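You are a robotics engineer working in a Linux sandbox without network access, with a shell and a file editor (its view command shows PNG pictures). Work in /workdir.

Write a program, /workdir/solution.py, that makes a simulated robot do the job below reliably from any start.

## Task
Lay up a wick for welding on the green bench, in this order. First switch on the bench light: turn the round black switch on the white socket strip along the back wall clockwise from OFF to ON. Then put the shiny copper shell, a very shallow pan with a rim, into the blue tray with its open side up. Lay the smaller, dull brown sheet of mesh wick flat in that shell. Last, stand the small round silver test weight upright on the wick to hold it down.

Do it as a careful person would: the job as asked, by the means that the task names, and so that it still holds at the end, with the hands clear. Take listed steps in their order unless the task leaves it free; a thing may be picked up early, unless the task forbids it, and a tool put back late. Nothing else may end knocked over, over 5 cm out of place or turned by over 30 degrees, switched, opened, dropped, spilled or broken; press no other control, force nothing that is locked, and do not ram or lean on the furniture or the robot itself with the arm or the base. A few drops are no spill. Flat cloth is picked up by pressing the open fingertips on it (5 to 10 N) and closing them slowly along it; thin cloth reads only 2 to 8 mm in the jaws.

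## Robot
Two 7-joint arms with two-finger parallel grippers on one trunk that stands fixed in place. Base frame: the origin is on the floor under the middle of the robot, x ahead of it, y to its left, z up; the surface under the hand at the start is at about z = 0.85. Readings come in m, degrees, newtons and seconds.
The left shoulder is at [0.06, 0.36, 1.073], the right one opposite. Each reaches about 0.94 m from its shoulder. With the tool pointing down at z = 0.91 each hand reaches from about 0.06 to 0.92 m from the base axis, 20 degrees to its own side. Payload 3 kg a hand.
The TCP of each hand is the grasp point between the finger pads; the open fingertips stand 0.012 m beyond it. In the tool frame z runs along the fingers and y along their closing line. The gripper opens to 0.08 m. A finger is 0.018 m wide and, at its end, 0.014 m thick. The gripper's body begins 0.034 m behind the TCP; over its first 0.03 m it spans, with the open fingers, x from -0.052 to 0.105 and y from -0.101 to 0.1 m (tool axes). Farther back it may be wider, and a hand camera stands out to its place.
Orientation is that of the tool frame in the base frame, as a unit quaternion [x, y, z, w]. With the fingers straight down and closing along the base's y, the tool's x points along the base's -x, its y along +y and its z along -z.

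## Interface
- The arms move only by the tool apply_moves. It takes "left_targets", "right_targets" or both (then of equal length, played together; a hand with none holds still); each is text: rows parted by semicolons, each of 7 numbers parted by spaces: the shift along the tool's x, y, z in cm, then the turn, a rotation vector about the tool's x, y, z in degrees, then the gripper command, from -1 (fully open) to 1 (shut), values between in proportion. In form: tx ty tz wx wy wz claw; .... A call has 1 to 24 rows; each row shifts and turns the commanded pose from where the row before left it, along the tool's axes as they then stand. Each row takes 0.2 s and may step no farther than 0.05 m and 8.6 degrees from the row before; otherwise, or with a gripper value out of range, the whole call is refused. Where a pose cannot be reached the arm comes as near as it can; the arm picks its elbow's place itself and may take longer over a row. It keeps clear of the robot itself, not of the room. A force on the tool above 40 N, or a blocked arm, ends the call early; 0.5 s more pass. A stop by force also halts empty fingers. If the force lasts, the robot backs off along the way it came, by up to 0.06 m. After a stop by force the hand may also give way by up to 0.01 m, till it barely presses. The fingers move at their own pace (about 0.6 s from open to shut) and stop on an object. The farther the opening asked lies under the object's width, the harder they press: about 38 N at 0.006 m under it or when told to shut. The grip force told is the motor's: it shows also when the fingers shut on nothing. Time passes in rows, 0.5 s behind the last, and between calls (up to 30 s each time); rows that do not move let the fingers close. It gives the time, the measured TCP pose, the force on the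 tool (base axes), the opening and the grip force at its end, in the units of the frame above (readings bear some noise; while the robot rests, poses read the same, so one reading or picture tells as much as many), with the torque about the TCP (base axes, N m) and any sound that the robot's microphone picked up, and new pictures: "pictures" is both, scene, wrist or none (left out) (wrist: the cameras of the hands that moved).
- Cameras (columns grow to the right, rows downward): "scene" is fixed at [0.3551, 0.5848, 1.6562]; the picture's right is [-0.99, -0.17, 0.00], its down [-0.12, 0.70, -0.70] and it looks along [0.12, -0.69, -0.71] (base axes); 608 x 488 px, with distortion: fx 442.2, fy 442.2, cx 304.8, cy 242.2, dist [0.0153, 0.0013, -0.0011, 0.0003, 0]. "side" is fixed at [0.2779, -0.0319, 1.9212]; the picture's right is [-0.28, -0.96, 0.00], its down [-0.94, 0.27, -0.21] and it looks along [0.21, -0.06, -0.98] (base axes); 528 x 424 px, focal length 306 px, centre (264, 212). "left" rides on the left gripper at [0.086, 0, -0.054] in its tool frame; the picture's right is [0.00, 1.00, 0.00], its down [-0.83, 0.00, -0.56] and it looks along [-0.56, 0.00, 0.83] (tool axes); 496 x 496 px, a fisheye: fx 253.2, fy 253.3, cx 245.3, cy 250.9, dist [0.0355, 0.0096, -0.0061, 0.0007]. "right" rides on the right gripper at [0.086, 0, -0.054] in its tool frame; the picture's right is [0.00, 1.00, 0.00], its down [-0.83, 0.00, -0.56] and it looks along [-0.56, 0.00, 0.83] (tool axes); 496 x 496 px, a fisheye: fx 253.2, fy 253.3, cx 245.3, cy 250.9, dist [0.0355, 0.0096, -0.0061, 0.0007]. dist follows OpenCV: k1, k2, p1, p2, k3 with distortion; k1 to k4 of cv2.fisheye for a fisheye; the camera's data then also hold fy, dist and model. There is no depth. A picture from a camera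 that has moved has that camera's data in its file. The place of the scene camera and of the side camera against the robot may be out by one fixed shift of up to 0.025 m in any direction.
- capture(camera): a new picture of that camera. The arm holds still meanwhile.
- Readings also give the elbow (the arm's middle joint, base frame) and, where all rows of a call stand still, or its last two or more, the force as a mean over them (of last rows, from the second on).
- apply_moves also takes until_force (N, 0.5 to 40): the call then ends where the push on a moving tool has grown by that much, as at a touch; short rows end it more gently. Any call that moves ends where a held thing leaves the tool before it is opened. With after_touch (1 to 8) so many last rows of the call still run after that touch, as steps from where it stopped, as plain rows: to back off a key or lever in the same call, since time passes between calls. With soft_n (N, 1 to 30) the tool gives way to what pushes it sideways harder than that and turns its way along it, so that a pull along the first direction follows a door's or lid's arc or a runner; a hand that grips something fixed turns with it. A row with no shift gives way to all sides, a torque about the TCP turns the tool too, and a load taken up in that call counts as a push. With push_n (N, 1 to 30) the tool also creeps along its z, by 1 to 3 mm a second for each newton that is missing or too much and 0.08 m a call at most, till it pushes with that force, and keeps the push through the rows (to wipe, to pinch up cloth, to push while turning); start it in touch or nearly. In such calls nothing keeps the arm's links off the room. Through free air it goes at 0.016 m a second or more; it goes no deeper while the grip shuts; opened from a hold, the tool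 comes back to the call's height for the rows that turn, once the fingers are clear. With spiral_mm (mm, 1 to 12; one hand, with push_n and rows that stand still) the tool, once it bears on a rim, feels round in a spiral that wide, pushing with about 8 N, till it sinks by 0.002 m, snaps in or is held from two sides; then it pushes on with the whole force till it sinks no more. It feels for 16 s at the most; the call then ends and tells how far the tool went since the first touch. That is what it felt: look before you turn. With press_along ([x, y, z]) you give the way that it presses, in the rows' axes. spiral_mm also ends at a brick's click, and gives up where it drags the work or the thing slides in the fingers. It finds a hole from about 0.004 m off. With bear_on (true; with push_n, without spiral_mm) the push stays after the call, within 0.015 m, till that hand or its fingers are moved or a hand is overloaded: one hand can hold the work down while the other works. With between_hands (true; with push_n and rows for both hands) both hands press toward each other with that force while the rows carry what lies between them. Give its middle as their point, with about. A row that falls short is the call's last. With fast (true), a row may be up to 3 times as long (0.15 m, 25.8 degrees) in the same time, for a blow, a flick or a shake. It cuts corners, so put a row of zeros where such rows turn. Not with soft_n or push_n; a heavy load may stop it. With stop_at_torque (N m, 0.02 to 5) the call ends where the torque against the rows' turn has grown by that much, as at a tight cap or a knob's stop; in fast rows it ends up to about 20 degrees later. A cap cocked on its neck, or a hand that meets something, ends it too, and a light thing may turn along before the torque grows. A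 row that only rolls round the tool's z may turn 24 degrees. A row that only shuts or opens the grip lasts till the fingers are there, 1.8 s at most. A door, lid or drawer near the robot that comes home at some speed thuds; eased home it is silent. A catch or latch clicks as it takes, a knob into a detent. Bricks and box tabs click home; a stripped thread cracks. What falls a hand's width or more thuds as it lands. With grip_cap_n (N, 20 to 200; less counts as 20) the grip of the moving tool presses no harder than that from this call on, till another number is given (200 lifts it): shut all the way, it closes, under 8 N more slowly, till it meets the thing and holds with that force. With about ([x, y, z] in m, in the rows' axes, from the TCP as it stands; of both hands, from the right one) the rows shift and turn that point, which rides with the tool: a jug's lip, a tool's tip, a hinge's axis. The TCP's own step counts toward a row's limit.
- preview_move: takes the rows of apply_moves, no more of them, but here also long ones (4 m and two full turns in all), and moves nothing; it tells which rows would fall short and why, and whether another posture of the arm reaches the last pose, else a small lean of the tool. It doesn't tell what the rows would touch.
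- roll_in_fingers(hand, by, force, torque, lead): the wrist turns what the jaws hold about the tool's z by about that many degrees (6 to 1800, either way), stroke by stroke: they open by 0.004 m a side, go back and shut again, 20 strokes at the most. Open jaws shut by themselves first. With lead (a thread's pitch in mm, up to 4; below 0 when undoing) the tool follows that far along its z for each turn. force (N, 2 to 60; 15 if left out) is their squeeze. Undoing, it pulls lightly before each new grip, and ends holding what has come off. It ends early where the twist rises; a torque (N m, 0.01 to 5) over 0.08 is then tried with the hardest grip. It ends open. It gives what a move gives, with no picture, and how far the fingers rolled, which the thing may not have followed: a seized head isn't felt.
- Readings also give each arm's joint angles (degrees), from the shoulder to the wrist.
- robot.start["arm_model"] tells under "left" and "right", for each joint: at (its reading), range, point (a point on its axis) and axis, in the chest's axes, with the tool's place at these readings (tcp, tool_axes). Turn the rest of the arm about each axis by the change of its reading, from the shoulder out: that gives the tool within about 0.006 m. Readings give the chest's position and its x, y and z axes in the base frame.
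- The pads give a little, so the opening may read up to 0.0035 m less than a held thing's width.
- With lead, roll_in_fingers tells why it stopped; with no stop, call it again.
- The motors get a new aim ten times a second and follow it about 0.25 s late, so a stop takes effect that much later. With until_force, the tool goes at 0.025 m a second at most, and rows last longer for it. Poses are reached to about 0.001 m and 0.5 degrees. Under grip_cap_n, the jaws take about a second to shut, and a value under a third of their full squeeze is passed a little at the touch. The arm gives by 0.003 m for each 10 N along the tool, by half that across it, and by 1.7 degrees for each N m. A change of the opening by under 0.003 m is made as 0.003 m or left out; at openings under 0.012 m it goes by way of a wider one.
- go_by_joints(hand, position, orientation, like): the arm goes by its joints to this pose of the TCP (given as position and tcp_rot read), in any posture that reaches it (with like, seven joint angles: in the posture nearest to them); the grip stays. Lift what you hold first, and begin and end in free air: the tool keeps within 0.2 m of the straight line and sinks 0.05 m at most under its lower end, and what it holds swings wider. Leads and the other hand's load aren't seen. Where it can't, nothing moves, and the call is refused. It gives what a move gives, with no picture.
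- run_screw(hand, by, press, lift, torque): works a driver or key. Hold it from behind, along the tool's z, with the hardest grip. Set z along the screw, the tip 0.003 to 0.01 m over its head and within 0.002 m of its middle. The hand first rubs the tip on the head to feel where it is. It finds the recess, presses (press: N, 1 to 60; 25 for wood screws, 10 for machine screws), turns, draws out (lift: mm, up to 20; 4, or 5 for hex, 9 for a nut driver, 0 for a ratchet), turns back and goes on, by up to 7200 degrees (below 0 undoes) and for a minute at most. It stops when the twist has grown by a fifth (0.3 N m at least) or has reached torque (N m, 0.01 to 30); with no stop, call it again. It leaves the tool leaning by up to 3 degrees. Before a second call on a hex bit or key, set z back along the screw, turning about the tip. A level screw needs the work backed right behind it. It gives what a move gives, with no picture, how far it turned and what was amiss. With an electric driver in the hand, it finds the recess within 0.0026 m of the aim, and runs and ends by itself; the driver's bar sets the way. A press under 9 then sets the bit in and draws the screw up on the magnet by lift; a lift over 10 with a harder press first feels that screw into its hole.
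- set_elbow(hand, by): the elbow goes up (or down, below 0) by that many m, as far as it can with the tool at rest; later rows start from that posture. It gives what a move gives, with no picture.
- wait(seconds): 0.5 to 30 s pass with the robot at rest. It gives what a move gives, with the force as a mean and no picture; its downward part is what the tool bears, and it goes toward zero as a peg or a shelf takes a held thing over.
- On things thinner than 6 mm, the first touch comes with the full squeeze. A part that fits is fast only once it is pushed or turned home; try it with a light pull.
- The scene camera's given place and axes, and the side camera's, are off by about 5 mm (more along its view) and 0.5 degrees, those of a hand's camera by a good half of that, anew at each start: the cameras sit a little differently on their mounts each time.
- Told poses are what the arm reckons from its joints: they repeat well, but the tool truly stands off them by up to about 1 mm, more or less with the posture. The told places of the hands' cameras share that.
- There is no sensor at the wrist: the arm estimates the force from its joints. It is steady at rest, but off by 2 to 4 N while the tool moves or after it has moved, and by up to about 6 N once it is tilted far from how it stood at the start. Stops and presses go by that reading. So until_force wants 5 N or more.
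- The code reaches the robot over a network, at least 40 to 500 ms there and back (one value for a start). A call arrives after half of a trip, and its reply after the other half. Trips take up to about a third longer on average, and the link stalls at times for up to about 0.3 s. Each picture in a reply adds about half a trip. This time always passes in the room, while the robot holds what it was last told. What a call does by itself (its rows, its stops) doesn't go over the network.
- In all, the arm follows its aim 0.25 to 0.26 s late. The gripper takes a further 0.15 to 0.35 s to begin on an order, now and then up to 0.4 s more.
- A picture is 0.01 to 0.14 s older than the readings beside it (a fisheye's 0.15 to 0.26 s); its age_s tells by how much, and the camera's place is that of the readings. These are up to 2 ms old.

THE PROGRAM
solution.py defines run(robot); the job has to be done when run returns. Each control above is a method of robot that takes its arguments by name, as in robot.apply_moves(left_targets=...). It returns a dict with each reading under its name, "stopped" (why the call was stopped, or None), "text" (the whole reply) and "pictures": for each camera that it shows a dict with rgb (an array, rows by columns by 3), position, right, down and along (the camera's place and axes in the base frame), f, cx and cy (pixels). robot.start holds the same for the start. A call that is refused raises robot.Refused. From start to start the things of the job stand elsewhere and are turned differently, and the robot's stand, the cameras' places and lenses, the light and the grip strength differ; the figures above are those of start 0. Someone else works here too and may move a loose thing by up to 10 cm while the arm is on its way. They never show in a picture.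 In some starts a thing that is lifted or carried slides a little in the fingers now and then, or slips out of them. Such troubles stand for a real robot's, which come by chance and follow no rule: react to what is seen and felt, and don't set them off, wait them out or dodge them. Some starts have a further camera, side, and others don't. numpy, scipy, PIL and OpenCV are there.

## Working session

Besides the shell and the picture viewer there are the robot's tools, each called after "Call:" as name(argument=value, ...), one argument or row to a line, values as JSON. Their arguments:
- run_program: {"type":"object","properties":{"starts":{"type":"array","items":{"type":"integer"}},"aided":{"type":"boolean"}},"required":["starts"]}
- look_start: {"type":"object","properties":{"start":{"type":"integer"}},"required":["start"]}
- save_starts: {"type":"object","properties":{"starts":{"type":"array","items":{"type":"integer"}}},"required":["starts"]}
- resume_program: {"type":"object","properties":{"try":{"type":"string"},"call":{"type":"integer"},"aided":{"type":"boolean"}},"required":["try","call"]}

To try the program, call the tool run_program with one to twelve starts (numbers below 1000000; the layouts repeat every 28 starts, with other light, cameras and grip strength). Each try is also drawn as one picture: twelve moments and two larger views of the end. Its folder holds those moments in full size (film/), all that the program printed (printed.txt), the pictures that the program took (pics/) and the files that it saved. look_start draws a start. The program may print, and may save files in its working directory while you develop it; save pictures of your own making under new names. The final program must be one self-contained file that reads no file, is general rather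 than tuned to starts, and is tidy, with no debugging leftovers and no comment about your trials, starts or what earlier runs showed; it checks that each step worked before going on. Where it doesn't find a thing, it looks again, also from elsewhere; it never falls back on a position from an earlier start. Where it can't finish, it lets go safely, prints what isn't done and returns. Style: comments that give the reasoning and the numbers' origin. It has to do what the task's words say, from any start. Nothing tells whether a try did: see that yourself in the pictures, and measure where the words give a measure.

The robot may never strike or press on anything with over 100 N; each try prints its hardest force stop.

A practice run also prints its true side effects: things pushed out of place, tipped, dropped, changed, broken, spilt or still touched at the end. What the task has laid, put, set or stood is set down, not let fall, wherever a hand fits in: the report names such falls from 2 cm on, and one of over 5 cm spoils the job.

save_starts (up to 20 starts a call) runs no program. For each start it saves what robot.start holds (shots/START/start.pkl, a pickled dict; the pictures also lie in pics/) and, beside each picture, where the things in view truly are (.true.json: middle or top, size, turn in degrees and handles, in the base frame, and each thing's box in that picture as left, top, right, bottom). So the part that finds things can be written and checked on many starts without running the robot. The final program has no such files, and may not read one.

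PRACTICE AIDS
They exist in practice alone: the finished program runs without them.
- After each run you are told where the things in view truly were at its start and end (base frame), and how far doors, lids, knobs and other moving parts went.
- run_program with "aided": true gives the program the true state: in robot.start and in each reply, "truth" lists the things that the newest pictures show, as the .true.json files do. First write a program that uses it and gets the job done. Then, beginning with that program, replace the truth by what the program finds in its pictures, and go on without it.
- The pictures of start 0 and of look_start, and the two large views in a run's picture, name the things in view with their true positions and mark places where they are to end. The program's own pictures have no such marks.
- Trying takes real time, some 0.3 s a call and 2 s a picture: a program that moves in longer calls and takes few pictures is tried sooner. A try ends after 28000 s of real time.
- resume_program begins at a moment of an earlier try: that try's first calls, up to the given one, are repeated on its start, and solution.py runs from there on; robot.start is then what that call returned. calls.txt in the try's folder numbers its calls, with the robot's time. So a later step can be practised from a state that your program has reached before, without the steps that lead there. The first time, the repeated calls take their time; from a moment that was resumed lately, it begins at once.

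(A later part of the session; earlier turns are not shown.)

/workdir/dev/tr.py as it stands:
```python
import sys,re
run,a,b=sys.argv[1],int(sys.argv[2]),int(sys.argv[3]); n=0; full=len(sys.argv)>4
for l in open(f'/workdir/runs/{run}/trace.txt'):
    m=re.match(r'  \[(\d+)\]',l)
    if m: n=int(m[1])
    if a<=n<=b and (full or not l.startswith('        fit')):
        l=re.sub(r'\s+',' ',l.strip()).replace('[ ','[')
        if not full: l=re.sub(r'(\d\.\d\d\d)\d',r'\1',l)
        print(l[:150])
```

Call:
run_program(
  starts=[8400,8401,8403,8405,8408,8412,8416,8419,8422,8426],
  aided=true,
)

```text
start 8400: the program ran to its end; ended at 440 s after 240 calls; force stops 1, the hardest at 40 N; side effects: none; picture: runs/045_start8400/film.png
truly, at the start (base frame, m): wick bench light switch middle [0.929, -0.02, 1.05], turned to 0.0 degrees (shut 0.0, open 90.0); clean shell middle [0.401, -0.214, 0.852], turned 152.0 degrees; wick tray top [0.47, 0.019, 0.854], turned -115.0 degrees; mesh wick middle [0.272, 0.112, 0.851], turned 159.0 degrees; test weight middle [0.303, 0.026, 0.872], turned -126.0 degrees; spot welder ram middle [0.635, -0.45, 1.049], slid to -0.0 (shut 0.0, open 0.04); spot welder lever middle [0.674, -0.501, 1.172], turned to -0.0 degrees (shut 0.0, open 75.0); spot welder power switch middle [0.548, -0.22, 0.91], turned to 0.0 degrees (shut 0.0, open 90.0); wick tray middle [0.47, 0.019, 0.864], turned -115.0 degrees; powder can middle [0.764, -0.199, 1.574], turned -88.0 degrees
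truly, at the end (base frame, m): wick bench light switch middle [0.929, -0.02, 1.05], turned to 90.0 degrees (shut 0.0, open 90.0); clean shell middle [0.497, 0.077, 0.856], turned 141.0 degrees; wick tray top [0.471, 0.021, 0.854], turned -115.0 degrees; mesh wick middle [0.476, 0.049, 0.858], turned -146.0 degrees; test weight middle [0.303, 0.026, 0.872], turned -126.0 degrees; wick tray middle [0.471, 0.021, 0.864], turned -115.0 degrees; spot welder power switch middle [0.548, -0.22, 0.91], turned to 0.0 degrees (shut 0.0, open 90.0); contact thermometer middle [0.375, 0.764, 0.862], turned 70.0 degrees
truly, parts that move: wick bench light switch turns from 0 (shut) to 90 (open) degrees: 0 at the start, 0 to 90 on the way, 90 at the end; spot welder ram slides from 0 (shut) to 40 (open) mm: -0 at the start, -0 to -0 on the way, -0 at the end; spot welder lever turns from 0 (shut) to 75 (open) degrees: -0 at the start, -0 to -0 on the way, -0 at the end; spot welder power switch turns from 0 (shut) to 90 (open) degrees: 0 at the start, 0 to 0 on the way, 0 at the end; wick bench shells drawer slides from 0 (shut) to 384 (open) mm: 0 at the start, 0 to 0 on the way, 0 at the end
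DROP [-69. -12.] -14 call 71
With the wick: dropped
With the wick: the jaws didn't close on the wick
DROP [-67.  -5.] 63 call 187
With the wick: dropped
With the shell: there is no room to get at the shell
With the shell: there is no room to get at the shell
With the shell: there is no room to get at the shell
With the shell: there is no room to get at the shell
With the shell: there is no room to get at the shell
With the shell: there is no room to get at the shell
With the shell: there is no room to get at the shell
With the shell: there is no room to get at the shell
With the shell: there is no room to get at the shell
With the shell: there is no room to get at the shell
With the shell: there is no room to get at the shell
With the shell: there is no room to get at the shell
With the shell: there is no room to get at the shell
With the shell: there is no room to get at the shell
With the shell: there is no room to get at the shell
With the shell: there is no room to get at the shell
With the shell: there is no room to get at the shell
With the shell: there is no room to get at the shell
With the shell: there is no room to get at the shell
With the shell: there is no room to get at the shell
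With the shell: there is no room to get at the shell
With the shell: there is no room to get at the shell
With the shell: there is no room to get at the shell
With the shell: there is no room to get at the shell
With the shell: there is no room to get at the shell
With the shell: there is no room to get at the shell
With the shell: there is no room to get at the shell
With the shell: there is no room to get at the shell
With the shell: there is no room to get at the shell
With the shell: there is no room to get at the shell
With the shell: there is no room to get at the shell
With the shell: there is no room to get at the shell
With the shell: there is no room to get at the shell
With the shell: there is no room to get at the shell
With the shell: there is no room to get at the shell
With the shell: there is no room to get at the shell
END wick [-1.3 35.   2. ] yaw 73 tilt 0 | weight [120.  126.7  14. ] tilt 0 | shell [-62.  -0.  -8.] 0
Giving up: too many tries have gone wrong
Not done: the shell in the tray, the wick in the shell, the weight upright on the wick

start 8401: the program ran to its end; ended at 417 s after 227 calls; force stops 0; side effects: none; picture: runs/045_start8401/film.png
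truly, at the start (base frame, m): wick bench light switch middle [0.929, -0.02, 1.05], turned to 0.0 degrees (shut 0.0, open 90.0); clean shell middle [0.302, -0.047, 0.852], turned -10.0 degrees; wick tray top [0.457, -0.005, 0.854], turned 95.0 degrees; mesh wick middle [0.315, -0.151, 0.851], turned -41.0 degrees; test weight middle [0.257, 0.145, 0.872], turned -120.0 degrees; spot welder lever middle [0.674, -0.501, 1.172], turned to -0.0 degrees (shut 0.0, open 75.0); spot welder ram middle [0.635, -0.45, 1.049], slid to -0.0 (shut 0.0, open 0.04); spot welder power switch middle [0.548, -0.22, 0.91], turned to 0.0 degrees (shut 0.0, open 90.0); wick tray middle [0.457, -0.005, 0.864], turned 95.0 degrees
truly, at the end (base frame, m): wick bench light switch middle [0.929, -0.02, 1.05], turned to 90.0 degrees (shut 0.0, open 90.0); clean shell middle [0.457, -0.005, 0.856], turned 5.0 degrees; wick tray top [0.457, -0.007, 0.854], turned 95.0 degrees; mesh wick middle [0.457, -0.005, 0.858], turned 5.0 degrees; test weight middle [0.458, -0.005, 0.881], turned -114.0 degrees; wick tray middle [0.457, -0.007, 0.864], turned 95.0 degrees; spot welder power switch middle [0.548, -0.22, 0.91], turned to 0.0 degrees (shut 0.0, open 90.0); contact thermometer middle [0.375, 0.764, 0.862], turned 70.0 degrees
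truly, parts that move: wick bench light switch turns from 0 (shut) to 90 (open) degrees: 0 at the start, 0 to 90 on the way, 90 at the end; spot welder lever turns from 0 (shut) to 75 (open) degrees: -0 at the start, -0 to -0 on the way, -0 at the end; spot welder ram slides from 0 (shut) to 40 (open) mm: -0 at the start, -0 to -0 on the way, -0 at the end; spot welder power switch turns from 0 (shut) to 90 (open) degrees: 0 at the start, 0 to 0 on the way, 0 at the end; wick bench shells drawer slides from 0 (shut) to 384 (open) mm: 0 at the start, 0 to 0 on the way, 0 at the end
With the wick: the wick slipped out of the fingers
With the wick: the wick slipped out of the fingers
With the wick: the wick isn't where it was seen
With the wick: the wick slipped out of the fingers
With the wick: the wick slipped out of the fingers
END wick [0. 0. 2.] yaw 0 tilt 0 | weight [ 1.  -0.1 23. ] tilt 0 | shell [ 2. -0. -8.] 0
Done: the light switched on, the shell in the tray, the wick in the shell, the weight upright on the wick

start 8403: the program ran to its end; ended at 337 s after 170 calls; force stops 0; side effects: none; picture: runs/045_start8403/film.png
truly, at the start (base frame, m): wick bench light switch middle [0.929, 0.03, 1.05], turned to 0.0 degrees (shut 0.0, open 90.0); clean shell middle [0.272, -0.128, 0.852], turned -73.0 degrees; wick tray top [0.505, 0.053, 0.854], turned -169.0 degrees; mesh wick middle [0.398, 0.278, 0.851], turned -86.0 degrees; test weight middle [0.266, 0.095, 0.872], turned -140.0 degrees; spot welder ram middle [0.635, -0.4, 1.049], slid to -0.0 (shut 0.0, open 0.04); spot welder power switch middle [0.548, -0.17, 0.91], turned to 0.0 degrees (shut 0.0, open 90.0); spot welder lever middle [0.674, -0.451, 1.172], turned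 to -0.0 degrees (shut 0.0, open 75.0); wick tray middle [0.505, 0.053, 0.864], turned -169.0 degrees
truly, at the end (base frame, m): wick bench light switch middle [0.929, 0.03, 1.05], turned to 90.0 degrees (shut 0.0, open 90.0); clean shell middle [0.482, 0.058, 0.856], turned -79.0 degrees; wick tray top [0.505, 0.053, 0.854], turned -169.0 degrees; mesh wick middle [0.483, 0.057, 0.858], turned 101.0 degrees; test weight middle [0.483, 0.059, 0.881], turned -145.0 degrees; wick tray middle [0.505, 0.053, 0.864], turned -169.0 degrees; spot welder power switch middle [0.548, -0.17, 0.91], turned to 0.0 degrees (shut 0.0, open 90.0); contact thermometer middle [0.375, 0.814, 0.862], turned 70.0 degrees
truly, parts that move: wick bench light switch turns from 0 (shut) to 90 (open) degrees: 0 at the start, 0 to 90 on the way, 90 at the end; spot welder ram slides from 0 (shut) to 40 (open) mm: -0 at the start, -0 to -0 on the way, -0 at the end; spot welder power switch turns from 0 (shut) to 90 (open) degrees: 0 at the start, 0 to 0 on the way, 0 at the end; spot welder lever turns from 0 (shut) to 75 (open) degrees: -0 at the start, -0 to -0 on the way, -0 at the end; wick bench shells drawer slides from 0 (shut) to 384 (open) mm: 0 at the start, 0 to 0 on the way, 0 at the end
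DROP [-18.  -2.] 53 call 79
With the wick: dropped
With the wick: the wick slipped out of the fingers
With the wick: the wick slipped out of the fingers
With the wick: the wick slipped out of the fingers
END wick [1.2 0.8 2. ] yaw 0 tilt 0 | weight [-2.   0.4 23. ] tilt 0 | shell [22. -9. -8.] 0
Done: the light switched on, the shell in the tray, the wick in the shell, the weight upright on the wick

start 8405: the program ran to its end; ended at 446 s after 263 calls; force stops 1, the hardest at 40 N; side effects: none; picture: runs/045_start8405/film.png
truly, at the start (base frame, m): wick bench light switch middle [0.929, -0.02, 1.05], turned to 0.0 degrees (shut 0.0, open 90.0); clean shell middle [0.316, -0.227, 0.852], turned -1.0 degrees; wick tray top [0.502, 0.122, 0.854], turned -108.0 degrees; mesh wick middle [0.351, 0.144, 0.851], turned -178.0 degrees; test weight middle [0.324, 0.22, 0.872], turned -94.0 degrees; spot welder power switch middle [0.548, -0.22, 0.91], turned to 0.0 degrees (shut 0.0, open 90.0); spot welder ram middle [0.635, -0.45, 1.049], slid to -0.0 (shut 0.0, open 0.04); wick tray middle [0.502, 0.122, 0.864], turned -108.0 degrees; spot welder lever middle [0.673, -0.501, 1.172], turned to -0.0 degrees (shut 0.0, open 75.0)
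truly, at the end (base frame, m): wick bench light switch middle [0.929, -0.02, 1.05], turned to 90.0 degrees (shut 0.0, open 90.0); clean shell middle [0.509, 0.088, 0.856], turned -19.0 degrees; wick tray top [0.503, 0.126, 0.854], turned -109.0 degrees; mesh wick middle [0.362, 0.153, 0.847], turned 4.0 degrees; test weight middle [0.324, 0.22, 0.872], turned -94.0 degrees; spot welder ram middle [0.635, -0.45, 1.049], slid to -0.0 (shut 0.0, open 0.04); spot welder power switch middle [0.548, -0.22, 0.91], turned to 0.0 degrees (shut 0.0, open 90.0); spot welder lever middle [0.673, -0.501, 1.172], turned to -0.0 degrees (shut 0.0, open 75.0); wick tray middle [0.503, 0.126, 0.864], turned -109.0 degrees
truly, parts that move: wick bench light switch turns from 0 (shut) to 90 (open) degrees: 0 at the start, 0 to 90 on the way, 90 at the end; spot welder power switch turns from 0 (shut) to 90 (open) degrees: 0 at the start, 0 to 0 on the way, 0 at the end; spot welder ram slides from 0 (shut) to 40 (open) mm: -0 at the start, -0 to -0 on the way, -0 at the end; spot welder lever turns from 0 (shut) to 75 (open) degrees: -0 at the start, -0 to -0 on the way, -0 at the end; wick bench shells drawer slides from 0 (shut) to 384 (open) mm: 0 at the start, 0 to 0 on the way, 0 at the end; wick bench powder drawer slides from 0 (shut) to 384 (open) mm: 0 at the start, 0 to 0 on the way, 0 at the end
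With the shell: the shell slipped out of the fingers
With the wick: the wick slipped out of the fingers
DROP [ 62. -35.] -84 call 140
With the wick: dropped
With the wick: the jaws didn't close on the wick
END wick [-160.2   13.6   -9. ] yaw 23 tilt 0 | weight [-57.7  51.   25. ] tilt 0 | shell [34. 18. -8.] 0
Giving up: not found: wick
Not done: the wick in the shell, the weight upright on the wick

start 8408: the program ran to its end; ended at 306 s after 147 calls; force stops 0; side effects: none; picture: runs/045_start8408/film.png
truly, at the start (base frame, m): wick bench light switch middle [0.929, -0.02, 1.05], turned to 0.0 degrees (shut 0.0, open 90.0); clean shell middle [0.394, -0.194, 0.852], turned -79.0 degrees; wick tray top [0.475, -0.008, 0.854], turned -103.0 degrees; mesh wick middle [0.317, 0.062, 0.851], turned 161.0 degrees; test weight middle [0.263, -0.019, 0.872], turned -31.0 degrees; spot welder lever middle [0.674, -0.501, 1.172], turned to -0.0 degrees (shut 0.0, open 75.0); spot welder ram middle [0.635, -0.45, 1.049], slid to -0.0 (shut 0.0, open 0.04); spot welder power switch middle [0.548, -0.22, 0.91], turned to 0.0 degrees (shut 0.0, open 90.0); mesh roll middle [0.759, 0.12, 1.6], turned -91.0 degrees
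truly, at the end (base frame, m): wick bench light switch middle [0.929, -0.02, 1.05], turned to 90.0 degrees (shut 0.0, open 90.0); clean shell middle [0.467, 0.014, 0.856], turned -12.0 degrees; wick tray top [0.475, -0.008, 0.854], turned -103.0 degrees; mesh wick middle [0.467, 0.012, 0.858], turned 167.0 degrees; test weight middle [0.467, 0.012, 0.881], turned -28.0 degrees; wick tray middle [0.475, -0.008, 0.864], turned -103.0 degrees; spot welder power switch middle [0.548, -0.22, 0.91], turned to 0.0 degrees (shut 0.0, open 90.0); spot welder lever middle [0.674, -0.501, 1.172], turned to -0.0 degrees (shut 0.0, open 75.0); spot welder ram middle [0.635, -0.45, 1.049], slid to -0.0 (shut 0.0, open 0.04); hand brush middle [0.29, -0.811, 0.889], turned 90.0 degrees; powder spoon middle [0.39, -0.73, 0.857], turned -10.0 degrees
truly, parts that move: wick bench light switch turns from 0 (shut) to 90 (open) degrees: 0 at the start, 0 to 90 on the way, 90 at the end; spot welder lever turns from 0 (shut) to 75 (open) degrees: -0 at the start, -0 to -0 on the way, -0 at the end; spot welder ram slides from 0 (shut) to 40 (open) mm: -0 at the start, -0 to -0 on the way, -0 at the end; spot welder power switch turns from 0 (shut) to 90 (open) degrees: 0 at the start, 0 to 0 on the way, 0 at the end; wick bench shells drawer slides from 0 (shut) to 384 (open) mm: 0 at the start, 0 to 0 on the way, 0 at the end
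DROP [-39. -25.] -13 call 91
With the wick: dropped
END wick [ 0.4 -2.   2. ] yaw -1 tilt 0 | weight [ 0.  0. 23.] tilt 0 | shell [-20. -13.  -8.] 0
Done: the light switched on, the shell in the tray, the wick in the shell, the weight upright on the wick

start 8412: the program ran to its end; ended at 311 s after 137 calls; force stops 0; side effects: none; picture: runs/045_start8412/film.png
truly, at the start (base frame, m): wick bench light switch middle [0.929, -0.02, 1.05], turned to 0.0 degrees (shut 0.0, open 90.0); clean shell middle [0.48, -0.335, 0.852], turned 21.0 degrees; wick tray top [0.459, 0.101, 0.854], turned 92.0 degrees; mesh wick middle [0.472, -0.077, 0.851], turned -110.0 degrees; test weight middle [0.302, 0.179, 0.872], turned -161.0 degrees; spot welder lever middle [0.673, -0.501, 1.172], turned to -0.0 degrees (shut 0.0, open 75.0); spot welder ram middle [0.635, -0.45, 1.049], slid to -0.0 (shut 0.0, open 0.04); spot welder power switch middle [0.548, -0.22, 0.91], turned to 0.0 degrees (shut 0.0, open 90.0); wick tray middle [0.459, 0.101, 0.864], turned 92.0 degrees; powder can middle [0.764, -0.435, 1.574], turned -87.0 degrees
truly, at the end (base frame, m): wick bench light switch middle [0.929, -0.02, 1.05], turned to 90.0 degrees (shut 0.0, open 90.0); clean shell middle [0.46, 0.101, 0.856], turned 2.0 degrees; wick tray top [0.459, 0.101, 0.854], turned 92.0 degrees; mesh wick middle [0.461, 0.1, 0.858], turned -179.0 degrees; test weight middle [0.461, 0.101, 0.881], turned -160.0 degrees; wick tray middle [0.459, 0.101, 0.864], turned 92.0 degrees; contact thermometer middle [0.375, 0.764, 0.862], turned 70.0 degrees; spot welder power switch middle [0.548, -0.22, 0.91], turned to 0.0 degrees (shut 0.0, open 90.0)
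truly, parts that move: wick bench light switch turns from 0 (shut) to 90 (open) degrees: 0 at the start, 0 to 90 on the way, 90 at the end; spot welder lever turns from 0 (shut) to 75 (open) degrees: -0 at the start, -0 to -0 on the way, -0 at the end; spot welder ram slides from 0 (shut) to 40 (open) mm: -0 at the start, -0 to -0 on the way, -0 at the end; spot welder power switch turns from 0 (shut) to 90 (open) degrees: 0 at the start, 0 to 0 on the way, 0 at the end; wick bench shells drawer slides from 0 (shut) to 384 (open) mm: 0 at the start, 0 to 0 on the way, 0 at the end
DROP [28. -9.] 60 call 84
With the wick: dropped
END wick [ 1. -1.  2.] yaw -1 tilt 0 | weight [ 0.  1. 23.] tilt 0 | shell [-0. -1. -8.] 0
Done: the light switched on, the shell in the tray, the wick in the shell, the weight upright on the wick

start 8416: the program ran to its end; ended at 289 s after 142 calls; force stops 0; side effects: none; picture: runs/045_start8416/film.png
truly, at the start (base frame, m): wick bench light switch middle [0.929, -0.02, 1.05], turned to 0.0 degrees (shut 0.0, open 90.0); clean shell middle [0.434, -0.219, 0.852], turned -64.0 degrees; wick tray top [0.44, 0.011, 0.854], turned 108.0 degrees; mesh wick middle [0.271, 0.063, 0.851], turned 60.0 degrees; test weight middle [0.321, 0.2, 0.872], turned 84.0 degrees; spot welder power switch middle [0.548, -0.22, 0.91], turned to 0.0 degrees (shut 0.0, open 90.0); spot welder ram middle [0.635, -0.45, 1.049], slid to -0.0 (shut 0.0, open 0.04); spot welder lever middle [0.673, -0.501, 1.172], turned to -0.0 degrees (shut 0.0, open 75.0); powder can middle [0.764, -0.199, 1.574], turned -88.0 degrees; wick tray middle [0.44, 0.011, 0.864], turned 108.0 degrees; mesh roll middle [0.76, -0.092, 1.6], turned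 -87.0 degrees
truly, at the end (base frame, m): wick bench light switch middle [0.929, -0.02, 1.05], turned to 90.0 degrees (shut 0.0, open 90.0); clean shell middle [0.439, 0.011, 0.856], turned -72.0 degrees; wick tray top [0.44, 0.011, 0.854], turned 108.0 degrees; mesh wick middle [0.44, 0.011, 0.858], turned 108.0 degrees; test weight middle [0.44, 0.011, 0.881], turned 87.0 degrees; wick tray middle [0.44, 0.011, 0.864], turned 108.0 degrees; spot welder power switch middle [0.548, -0.22, 0.91], turned to 0.0 degrees (shut 0.0, open 90.0); contact thermometer middle [0.375, 0.764, 0.862], turned 70.0 degrees
truly, parts that move: wick bench light switch turns from 0 (shut) to 90 (open) degrees: 0 at the start, 0 to 90 on the way, 90 at the end; spot welder power switch turns from 0 (shut) to 90 (open) degrees: 0 at the start, 0 to 0 on the way, 0 at the end; spot welder ram slides from 0 (shut) to 40 (open) mm: -0 at the start, -0 to -0 on the way, -0 at the end; spot welder lever turns from 0 (shut) to 75 (open) degrees: -0 at the start, -0 to -0 on the way, -0 at the end; wick bench shells drawer slides from 0 (shut) to 384 (open) mm: 0 at the start, 0 to 0 on the way, 0 at the end
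DROP [ 27. -18.] 32 call 72
With the wick: dropped
END wick [0.3 1.  2. ] yaw 0 tilt 0 | weight [ 0.  0. 23.] tilt 0 | shell [ 0.  1. -8.] 0
Done: the light switched on, the shell in the tray, the wick in the shell, the weight upright on the wick

start 8419: the program ran to its end; ended at 603 s after 326 calls; force stops 0; side effects: none; picture: runs/045_start8419/film.png
truly, at the start (base frame, m): wick bench light switch middle [0.929, -0.07, 1.05], turned to 0.0 degrees (shut 0.0, open 90.0); clean shell middle [0.439, -0.323, 0.852], turned 14.0 degrees; wick tray top [0.505, 0.052, 0.854], turned -122.0 degrees; mesh wick middle [0.321, 0.04, 0.851], turned 14.0 degrees; test weight middle [0.298, 0.17, 0.872], turned -73.0 degrees; spot welder power switch middle [0.548, -0.27, 0.91], turned to 0.0 degrees (shut 0.0, open 90.0); spot welder ram middle [0.635, -0.5, 1.049], slid to -0.0 (shut 0.0, open 0.04); spot welder lever middle [0.674, -0.551, 1.172], turned to -0.0 degrees (shut 0.0, open 75.0); wick tray middle [0.505, 0.052, 0.864], turned -122.0 degrees; mesh roll middle [0.76, 0.07, 1.6], turned -91.0 degrees; powder can middle [0.764, -0.249, 1.574], turned -88.0 degrees; mesh roll middle [0.76, -0.034, 1.6], turned -90.0 degrees; mesh roll middle [0.76, -0.141, 1.6], turned -87.0 degrees
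truly, at the end (base frame, m): wick bench light switch middle [0.929, -0.07, 1.05], turned to 90.0 degrees (shut 0.0, open 90.0); clean shell middle [0.506, 0.053, 0.856], turned -32.0 degrees; wick tray top [0.505, 0.052, 0.854], turned -122.0 degrees; mesh wick middle [0.504, 0.055, 0.858], turned 148.0 degrees; test weight middle [0.506, 0.053, 0.881], turned 154.0 degrees; wick tray middle [0.505, 0.052, 0.864], turned -122.0 degrees; contact thermometer middle [0.375, 0.714, 0.862], turned 70.0 degrees; spot welder power switch middle [0.548, -0.27, 0.91], turned to 0.0 degrees (shut 0.0, open 90.0)
truly, parts that move: wick bench light switch turns from 0 (shut) to 90 (open) degrees: 0 at the start, 0 to 90 on the way, 90 at the end; spot welder power switch turns from 0 (shut) to 90 (open) degrees: 0 at the start, 0 to 0 on the way, 0 at the end; spot welder ram slides from 0 (shut) to 40 (open) mm: -0 at the start, -0 to -0 on the way, -0 at the end; spot welder lever turns from 0 (shut) to 75 (open) degrees: -0 at the start, -0 to -0 on the way, -0 at the end; wick bench shells drawer slides from 0 (shut) to 384 (open) mm: 0 at the start, 0 to 0 on the way, 0 at the end; wick bench powder drawer slides from 0 (shut) to 384 (open) mm: 0 at the start, 0 to 0 on the way, 0 at the end
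With the wick: the wick slipped out of the fingers
With the wick: the wick isn't where it was seen
With the wick: the wick isn't where it was seen
With the wick: the wick isn't between the fingers
With the wick: the wick isn't between the fingers
With the wick: the wick isn't where it was seen
With the wick: the wick isn't where it was seen
DROP [-64. -27.] -87 call 199
With the wick: dropped
With the wick: the wick slipped out of the fingers
With the weight: the weight slipped out of the fingers
END wick [-2.8  0.6  2. ] yaw 0 tilt 0 | weight [ 2.8 -0.6 23. ] tilt 0 | shell [-1.  0. -8.] 0
Done: the light switched on, the shell in the tray, the wick in the shell, the weight upright on the wick

start 8422: the program ran to its end; ended at 289 s after 161 calls; force stops 0; side effects: none; picture: runs/045_start8422/film.png
truly, at the start (base frame, m): wick bench light switch middle [0.929, -0.02, 1.05], turned to 0.0 degrees (shut 0.0, open 90.0); clean shell middle [0.314, -0.087, 0.852], turned -90.0 degrees; wick tray top [0.471, -0.147, 0.854], turned 83.0 degrees; mesh wick middle [0.474, 0.199, 0.851], turned -152.0 degrees; test weight middle [0.358, 0.213, 0.872], turned -43.0 degrees; spot welder lever middle [0.674, -0.501, 1.172], turned to -0.0 degrees (shut 0.0, open 75.0); spot welder ram middle [0.635, -0.45, 1.049], slid to -0.0 (shut 0.0, open 0.04); powder can middle [0.764, -0.199, 1.574], turned -88.0 degrees; spot welder power switch middle [0.548, -0.22, 0.91], turned to 0.0 degrees (shut 0.0, open 90.0); powder can middle [0.765, -0.319, 1.574], turned -92.0 degrees; mesh roll middle [0.76, -0.091, 1.6], turned -87.0 degrees; powder can middle [0.764, -0.435, 1.574], turned -87.0 degrees; wick tray middle [0.471, -0.147, 0.864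], turned 83.0 degrees
truly, at the end (base frame, m): wick bench light switch middle [0.929, -0.02, 1.05], turned to 90.0 degrees (shut 0.0, open 90.0); clean shell middle [0.461, -0.125, 0.856], turned 173.0 degrees; wick tray top [0.471, -0.15, 0.854], turned 83.0 degrees; mesh wick middle [0.46, -0.125, 0.858], turned 173.0 degrees; test weight middle [0.461, -0.125, 0.881], turned -80.0 degrees; spot welder power switch middle [0.548, -0.22, 0.91], turned to 0.0 degrees (shut 0.0, open 90.0); wick tray middle [0.471, -0.15, 0.864], turned 83.0 degrees; spot welder ram middle [0.635, -0.45, 1.049], slid to -0.0 (shut 0.0, open 0.04); contact thermometer middle [0.375, 0.764, 0.862], turned 70.0 degrees; spot welder lever middle [0.674, -0.501, 1.172], turned to -0.0 degrees (shut 0.0, open 75.0)
truly, parts that move: wick bench light switch turns from 0 (shut) to 90 (open) degrees: 0 at the start, 0 to 90 on the way, 90 at the end; spot welder lever turns from 0 (shut) to 75 (open) degrees: -0 at the start, -0 to -0 on the way, -0 at the end; spot welder ram slides from 0 (shut) to 40 (open) mm: -0 at the start, -0 to -0 on the way, -0 at the end; spot welder power switch turns from 0 (shut) to 90 (open) degrees: 0 at the start, 0 to 0 on the way, 0 at the end
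With the wick: the wick slipped out of the fingers
With the wick: the wick slipped out of the fingers
END wick [1.  0.1 2. ] yaw 0 tilt 0 | weight [-1.  -0.1 23. ] tilt 0 | shell [24. 13. -8.] 0
Done: the light switched on, the shell in the tray, the wick in the shell, the weight upright on the wick

start 8426: the program ran to its end; ended at 308 s after 157 calls; force stops 0; side effects: none; picture: runs/045_start8426/film.png
truly, at the start (base frame, m): wick bench light switch middle [0.929, 0.03, 1.05], turned to 0.0 degrees (shut 0.0, open 90.0); clean shell middle [0.33, -0.317, 0.852], turned 74.0 degrees; wick tray top [0.472, -0.136, 0.854], turned -86.0 degrees; mesh wick middle [0.274, -0.016, 0.851], turned -61.0 degrees; test weight middle [0.382, 0.239, 0.872], turned 97.0 degrees; spot welder lever middle [0.673, -0.451, 1.172], turned to -0.0 degrees (shut 0.0, open 75.0); spot welder ram middle [0.635, -0.4, 1.049], slid to -0.0 (shut 0.0, open 0.04); spot welder power switch middle [0.548, -0.17, 0.91], turned to 0.0 degrees (shut 0.0, open 90.0); powder can middle [0.764, -0.149, 1.574], turned -88.0 degrees; mesh roll middle [0.76, 0.066, 1.6], turned -90.0 degrees; wick tray middle [0.472, -0.136, 0.864], turned -86.0 degrees
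truly, at the end (base frame, m): wick bench light switch middle [0.929, 0.03, 1.05], turned to 90.0 degrees (shut 0.0, open 90.0); clean shell middle [0.46, -0.116, 0.856], turned -176.0 degrees; wick tray top [0.472, -0.136, 0.854], turned -86.0 degrees; mesh wick middle [0.462, -0.116, 0.858], turned 4.0 degrees; test weight middle [0.462, -0.116, 0.881], turned 56.0 degrees; spot welder power switch middle [0.548, -0.17, 0.91], turned to 0.0 degrees (shut 0.0, open 90.0); wick tray middle [0.472, -0.136, 0.864], turned -86.0 degrees; spot welder ram middle [0.635, -0.4, 1.049], slid to -0.0 (shut 0.0, open 0.04); spot welder lever middle [0.673, -0.451, 1.172], turned to -0.0 degrees (shut 0.0, open 75.0); contact thermometer middle [0.375, 0.814, 0.862], turned 70.0 degrees
truly, parts that move: wick bench light switch turns from 0 (shut) to 90 (open) degrees: 0 at the start, 0 to 90 on the way, 90 at the end; spot welder lever turns from 0 (shut) to 75 (open) degrees: -0 at the start, -0 to -0 on the way, -0 at the end; spot welder ram slides from 0 (shut) to 40 (open) mm: -0 at the start, -0 to -0 on the way, -0 at the end; spot welder power switch turns from 0 (shut) to 90 (open) degrees: 0 at the start, 0 to 0 on the way, 0 at the end; wick bench shells drawer slides from 0 (shut) to 384 (open) mm: 0 at the start, 0 to 0 on the way, 0 at the end
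DROP [19. 11.] 6 call 76
With the wick: dropped
END wick [-2.   0.1  2. ] yaw 0 tilt 0 | weight [ 0.  0. 23.] tilt 0 | shell [-21. -11.  -8.] 0
Done: the light switched on, the shell in the tray, the wick in the shell, the weight upright on the wick
```

```bash
cd /workdir && grep -n "didn't close" -B9 -A3 runs/045_start8405/trace.txt | grep -v "fit " | sed 's/  */ /g' | cut -c1-190; echo; grep -n "didn't close" -B9 -A3 runs/045_start8400/trace.txt | grep -v "fit " | sed 's/  */ /g' | cut -c1-190; cat dev/stops.py; python dev/stops.py 045 | cut -c1-200
```

```text
398- [228] 389 apply l [0.3821 0.1547 0.8622] F[-1 1 0] w0.0700 q[ 19 -2 14 160 2 22 35]
400- find wick 0.95 [0.3621 0.1535 0.85 ] 4.0 err [ 0.1 -0.5] z0.0 y0.0 tilt0 
401- [229] 390 apply l [0.3819 0.1551 0.867 ] F[-1 0 -1] w0.0700 q[ 19 -3 14 160 2 24 35]
402- [230] 393 apply l [0.3818 0.1547 0.862 ] F[-1 1 0] w0.0700 q[ 19 -2 14 160 2 23 36] stopped in row 11 (left hand): the force on the tool changed by as much as was asked; the 
403- [231] 394 apply l [0.3819 0.1546 0.862 ] F[-1 1 0] w0.0700 q[ 19 -2 14 160 2 23 36]
404- [232] 395 apply l [0.3818 0.1546 0.862 ] F[0 0 0] w0.0439 q[ 19 -2 14 160 2 23 35]
405- [233] 396 apply l [0.3818 0.1547 0.8682] F[ 0 0 -1] w0.0439 q[ 19 -4 14 160 2 24 35]
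406- [234] 397 apply l [0.3818 0.1547 0.8682] F[ 0 0 -1] w0.0700 q[ 19 -4 14 160 2 24 35]
407:>> With the wick: the jaws didn't close on the wick
408- [235] 399 apply l [0.382 0.1548 0.8885] F[ 0 -1 -1] w0.0700 q[ 20 -7 14 159 4 28 33]
409- [236] 400 apply l [0.3814 0.1551 0.934 ] F[ 0 -1 -1] w0.0700 q[ 20 -15 13 158 6 37 32]
410- [237] 401 apply l [0.4221 0.157 0.9356] F[-2 1 -1] w0.0799 q[ 18 -10 12 152 3 37 31]

257- [149] 292 apply r [0.2734 0.1145 0.8623] F[-1 0 3] w0.0690 q[ 64 15 2 134 -1 31 88]
259- find wick 0.88 [0.2734 0.114 0.85 ] 158.3 err [-0.6 1. ] z0.0 y-0.7 tilt0 
260- [150] 293 apply r [0.2733 0.1141 0.8669] F[1 0 0] w0.0690 q[ 64 15 2 134 -1 31 88]
261- [151] 296 apply r [0.2737 0.1148 0.8621] F[ 0 -2 1] w0.0690 q[ 64 15 2 134 0 31 88] stopped in row 11 (right hand): the force on the tool changed by as much as was asked; the
262- [152] 297 apply r [0.2737 0.1148 0.8621] F[ 0 -2 1] w0.0690 q[ 64 15 2 134 0 31 88]
263- [153] 299 apply r [0.2738 0.115 0.8633] F[ 0 -1 1] w0.0442 q[ 64 15 2 133 -1 32 88] stopped in row 1 (right hand): the held thing left the tool; the commanded pose is now the
264- [154] 300 apply r [0.2736 0.115 0.8692] F[-1 -2 2] w0.0442 q[ 64 15 2 133 -1 32 88]
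265- [155] 302 apply r [0.2736 0.1151 0.8692] F[-1 -2 3] w0.0703 q[ 64 15 2 133 -1 32 88]
266:>> With the wick: the jaws didn't close on the wick
267- [156] 303 apply r [0.2738 0.1145 0.8895] F[ 1 -1 1] w0.0703 q[ 63 12 2 133 0 35 88]
268- [157] 304 apply r [0.2738 0.1154 0.9346] F[-1 -1 0] w0.0703 q[ 63 7 3 132 0 41 88]
269- [158] 306 apply r [0.329 0.0907 0.9353] F[0 0 0] w0.0800 q[ 59 7 0 131 0 41 81]
import pickle,sys,glob,numpy as np
for d in sorted(glob.glob(f'/workdir/runs/{sys.argv[1]}*')):
    L=pickle.load(open(d+'/log.pkl','rb'))
    for i,e in enumerate(L):
        s=str(e['stopped'])
        if e['stopped'] and not ('changed by as much' in s or 'left the tool' in s or 'torque' in s):
            h=e['kw'].get('hand') or ('left' if 'left_targets' in e['kw'] else 'right')
            print(d[-13:],i,h[0],{k:v for k,v in e['kw'].items() if 'targets' not in k},np.round(e[h+'_position'],3),np.round(e[h+'_joint angles']).astype(int),s[:90])
045_start8400 116 r {'grip_cap_n': 20} [ 0.443 -0.014  0.866] [ 35  14   7 134  -4  31  86] stopped in row 1 (right hand): the force on the tool passed its limit at 40 N (the reading
045_start8405 163 l {'until_force': 5} [0.559 0.192 0.887] [ 10  13   8 132  -4  35  82] stopped in row 7 (left hand): the force on the tool passed its limit at 40 N (the readings
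```

```bash
cd /workdir && python dev/tr.py 045_start8400 70 240 | grep "#####\|update_\|>>\|find shell\|find wick" | cut -c1-130 | head -60
```

```text
>> With the wick: dropped
find wick 0.82 [0.452 -0.045 0.854 ] 142.6 err [0.1 1.6] z0.0 y-0.4 tilt3
next_action ##### step wick: shell (array([0.499, 0.073 , 0.854 ]), np.float64(155.4392263791788))
find shell 0.72 [0.469 0.021 0.854 ] 154.9 err [-0.6 2.2] z0.0 y-0.1 tilt0
find shell 0.91 [0.496 0.067 0.854 ] 155.0 err [-0.1 1.5] z0.0 y-0.0 tilt0
find wick 1.00 [0.453 -0.045 0.854 ] 140.7 err [-0.3 1. ] z0.0 y-0.3 tilt0
next_action ##### step shell: wick (array([0.461 , -0.017, 0.854 ]), np.float64(140.650119947344))
find wick 0.91 [0.453 -0.045 0.854 ] 140.5 err [-0.6 0.6] z0.0 y-0.5 tilt0
find wick 1.00 [0.460 -0.027 0.854 ] 139.5 err [0.2 1.2] z0.0 y-0.5 tilt0
find shell 0.97 [0.497 0.066 0.854 ] 155.2 err [0.4 0.8] z0.0 y0.2 tilt0
next_action ##### step shell: wick None
find wick 0.99 [0.458 -0.026 0.854 ] 139.8 err [-1.6 2.4] z0.0 y-0.2 tilt0
find wick 0.99 [0.457 -0.026 0.854 ] 139.4 err [-2.1 2.3] z0.0 y-0.6 tilt0
find wick 0.99 [0.458 -0.027 0.854] 139.4 err [-2. 2.] z0.0 y-0.6 tilt0
find wick 0.95 [0.458 -0.027 0.854 ] 139.4 err [-1.8 1.9] z0.0 y-0.6 tilt0
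find wick 0.93 [0.273 0.114 0.85 ] 158.4 err [-0.5 1. ] z0.0 y-0.6 tilt0
find shell 0.94 [0.496 0.067 0.854 ] 154.9 err [-0.8 1.5] z0.0 y-0.1 tilt0
next_action ##### step shell: shell (array([0.477, 0.056, 0.854 ]), np.float64(154.8702769326352))
find shell 0.78 [0.495 0.066 0.854 ] 155.1 err [-1.3 0.9] z0.0 y0.1 tilt0
find shell 0.97 [0.477 0.057 0.854 ] 155.0 err [-1.2 1.1] z0.0 y0.0 tilt0
next_action ##### step wick: wick None
find wick 0.93 [0.273 0.114 0.85 ] 158.2 err [-0.8 1.2] z0.0 y-0.8 tilt0
find wick 0.93 [0.273 0.114 0.85 ] 158.1 err [-0.9 1. ] z0.0 y-0.9 tilt0
find wick 0.93 [0.273 0.114 0.85 ] 158.2 err [-0.8 1. ] z0.0 y-0.8 tilt0
find wick 0.88 [0.273 0.114 0.85 ] 158.3 err [-0.6 1. ] z0.0 y-0.7 tilt0
>> With the wick: the jaws didn't close on the wick
find wick 0.94 [0.275 0.119 0.85 ] 157.9 err [-0.8 1.1] z0.0 y-0.1 tilt0
next_action ##### step wick: wick None
find wick 0.94 [0.275 0.118 0.85 ] 157.9 err [-0.2 0. ] z0.0 y-0.1 tilt0
find wick 0.93 [0.275 0.118 0.85 ] 157.6 err [-0.5 0.5] z0.0 y-0.4 tilt0
find wick 0.92 [0.275 0.118 0.85 ] 157.5 err [-0.2 0.7] z0.0 y-0.5 tilt0
find wick 0.88 [0.275 0.119 0.85 ] 157.5 err [-0.4 1. ] z0.0 y-0.5 tilt0
>> With the wick: dropped
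find wick 0.77 [0.453 -0.004 0.854 ] 35.8 err [0.4 1.2] z0.0 y-0.2 tilt3
next_action ##### step wick: wick (array([0.479 , 0.056, 0.854 ]), np.float64(35.8283998324497))
find wick 0.58
find shell 0.76 [0.497 0.076 0.854 ] 141.4 err [-0. -0.2] z0.0 y0.4 tilt0
find wick 0.54
update_on_shell True [-1.1 34.1 3.5] err [0.6 0.4] z0.5 y1.4 tilt0
>> With the shell: there is no room to get at the shell
find shell 0.79 [0.497 0.077 0.854 ] 141.4 err [0. 0.6] z0.0 y0.4 tilt0
>> With the shell: there is no room to get at the shell
find shell 0.79 [0.497 0.077 0.854 ] 141.4 err [0. 0.5] z0.0 y0.4 tilt0
>> With the shell: there is no room to get at the shell
find shell 0.79 [0.497 0.077 0.854 ] 141.4 err [0. 0.6] z0.0 y0.4 tilt0
>> With the shell: there is no room to get at the shell
find shell 0.79 [0.497 0.077 0.854 ] 141.4 err [0. 0.6] z0.0 y0.4 tilt0
>> With the shell: there is no room to get at the shell
find shell 0.79 [0.497 0.077 0.854 ] 141.4 err [0. 0.5] z0.0 y0.4 tilt0
>> With the shell: there is no room to get at the shell
find shell 0.79 [0.497 0.077 0.854 ] 141.4 err [0. 0.5] z0.0 y0.4 tilt0
>> With the shell: there is no room to get at the shell
find shell 0.79 [0.497 0.077 0.854 ] 141.4 err [0. 0.5] z0.0 y0.4 tilt0
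>> With the shell: there is no room to get at the shell
find shell 0.79 [0.497 0.077 0.854 ] 141.4 err [0. 0.6] z0.0 y0.4 tilt0
>> With the shell: there is no room to get at the shell
find shell 0.79 [0.497 0.077 0.854 ] 141.4 err [0. 0.5] z0.0 y0.4 tilt0
>> With the shell: there is no room to get at the shell
find shell 0.79 [0.497 0.077 0.854 ] 141.4 err [0. 0.5] z0.0 y0.4 tilt0
>> With the shell: there is no room to get at the shell
```

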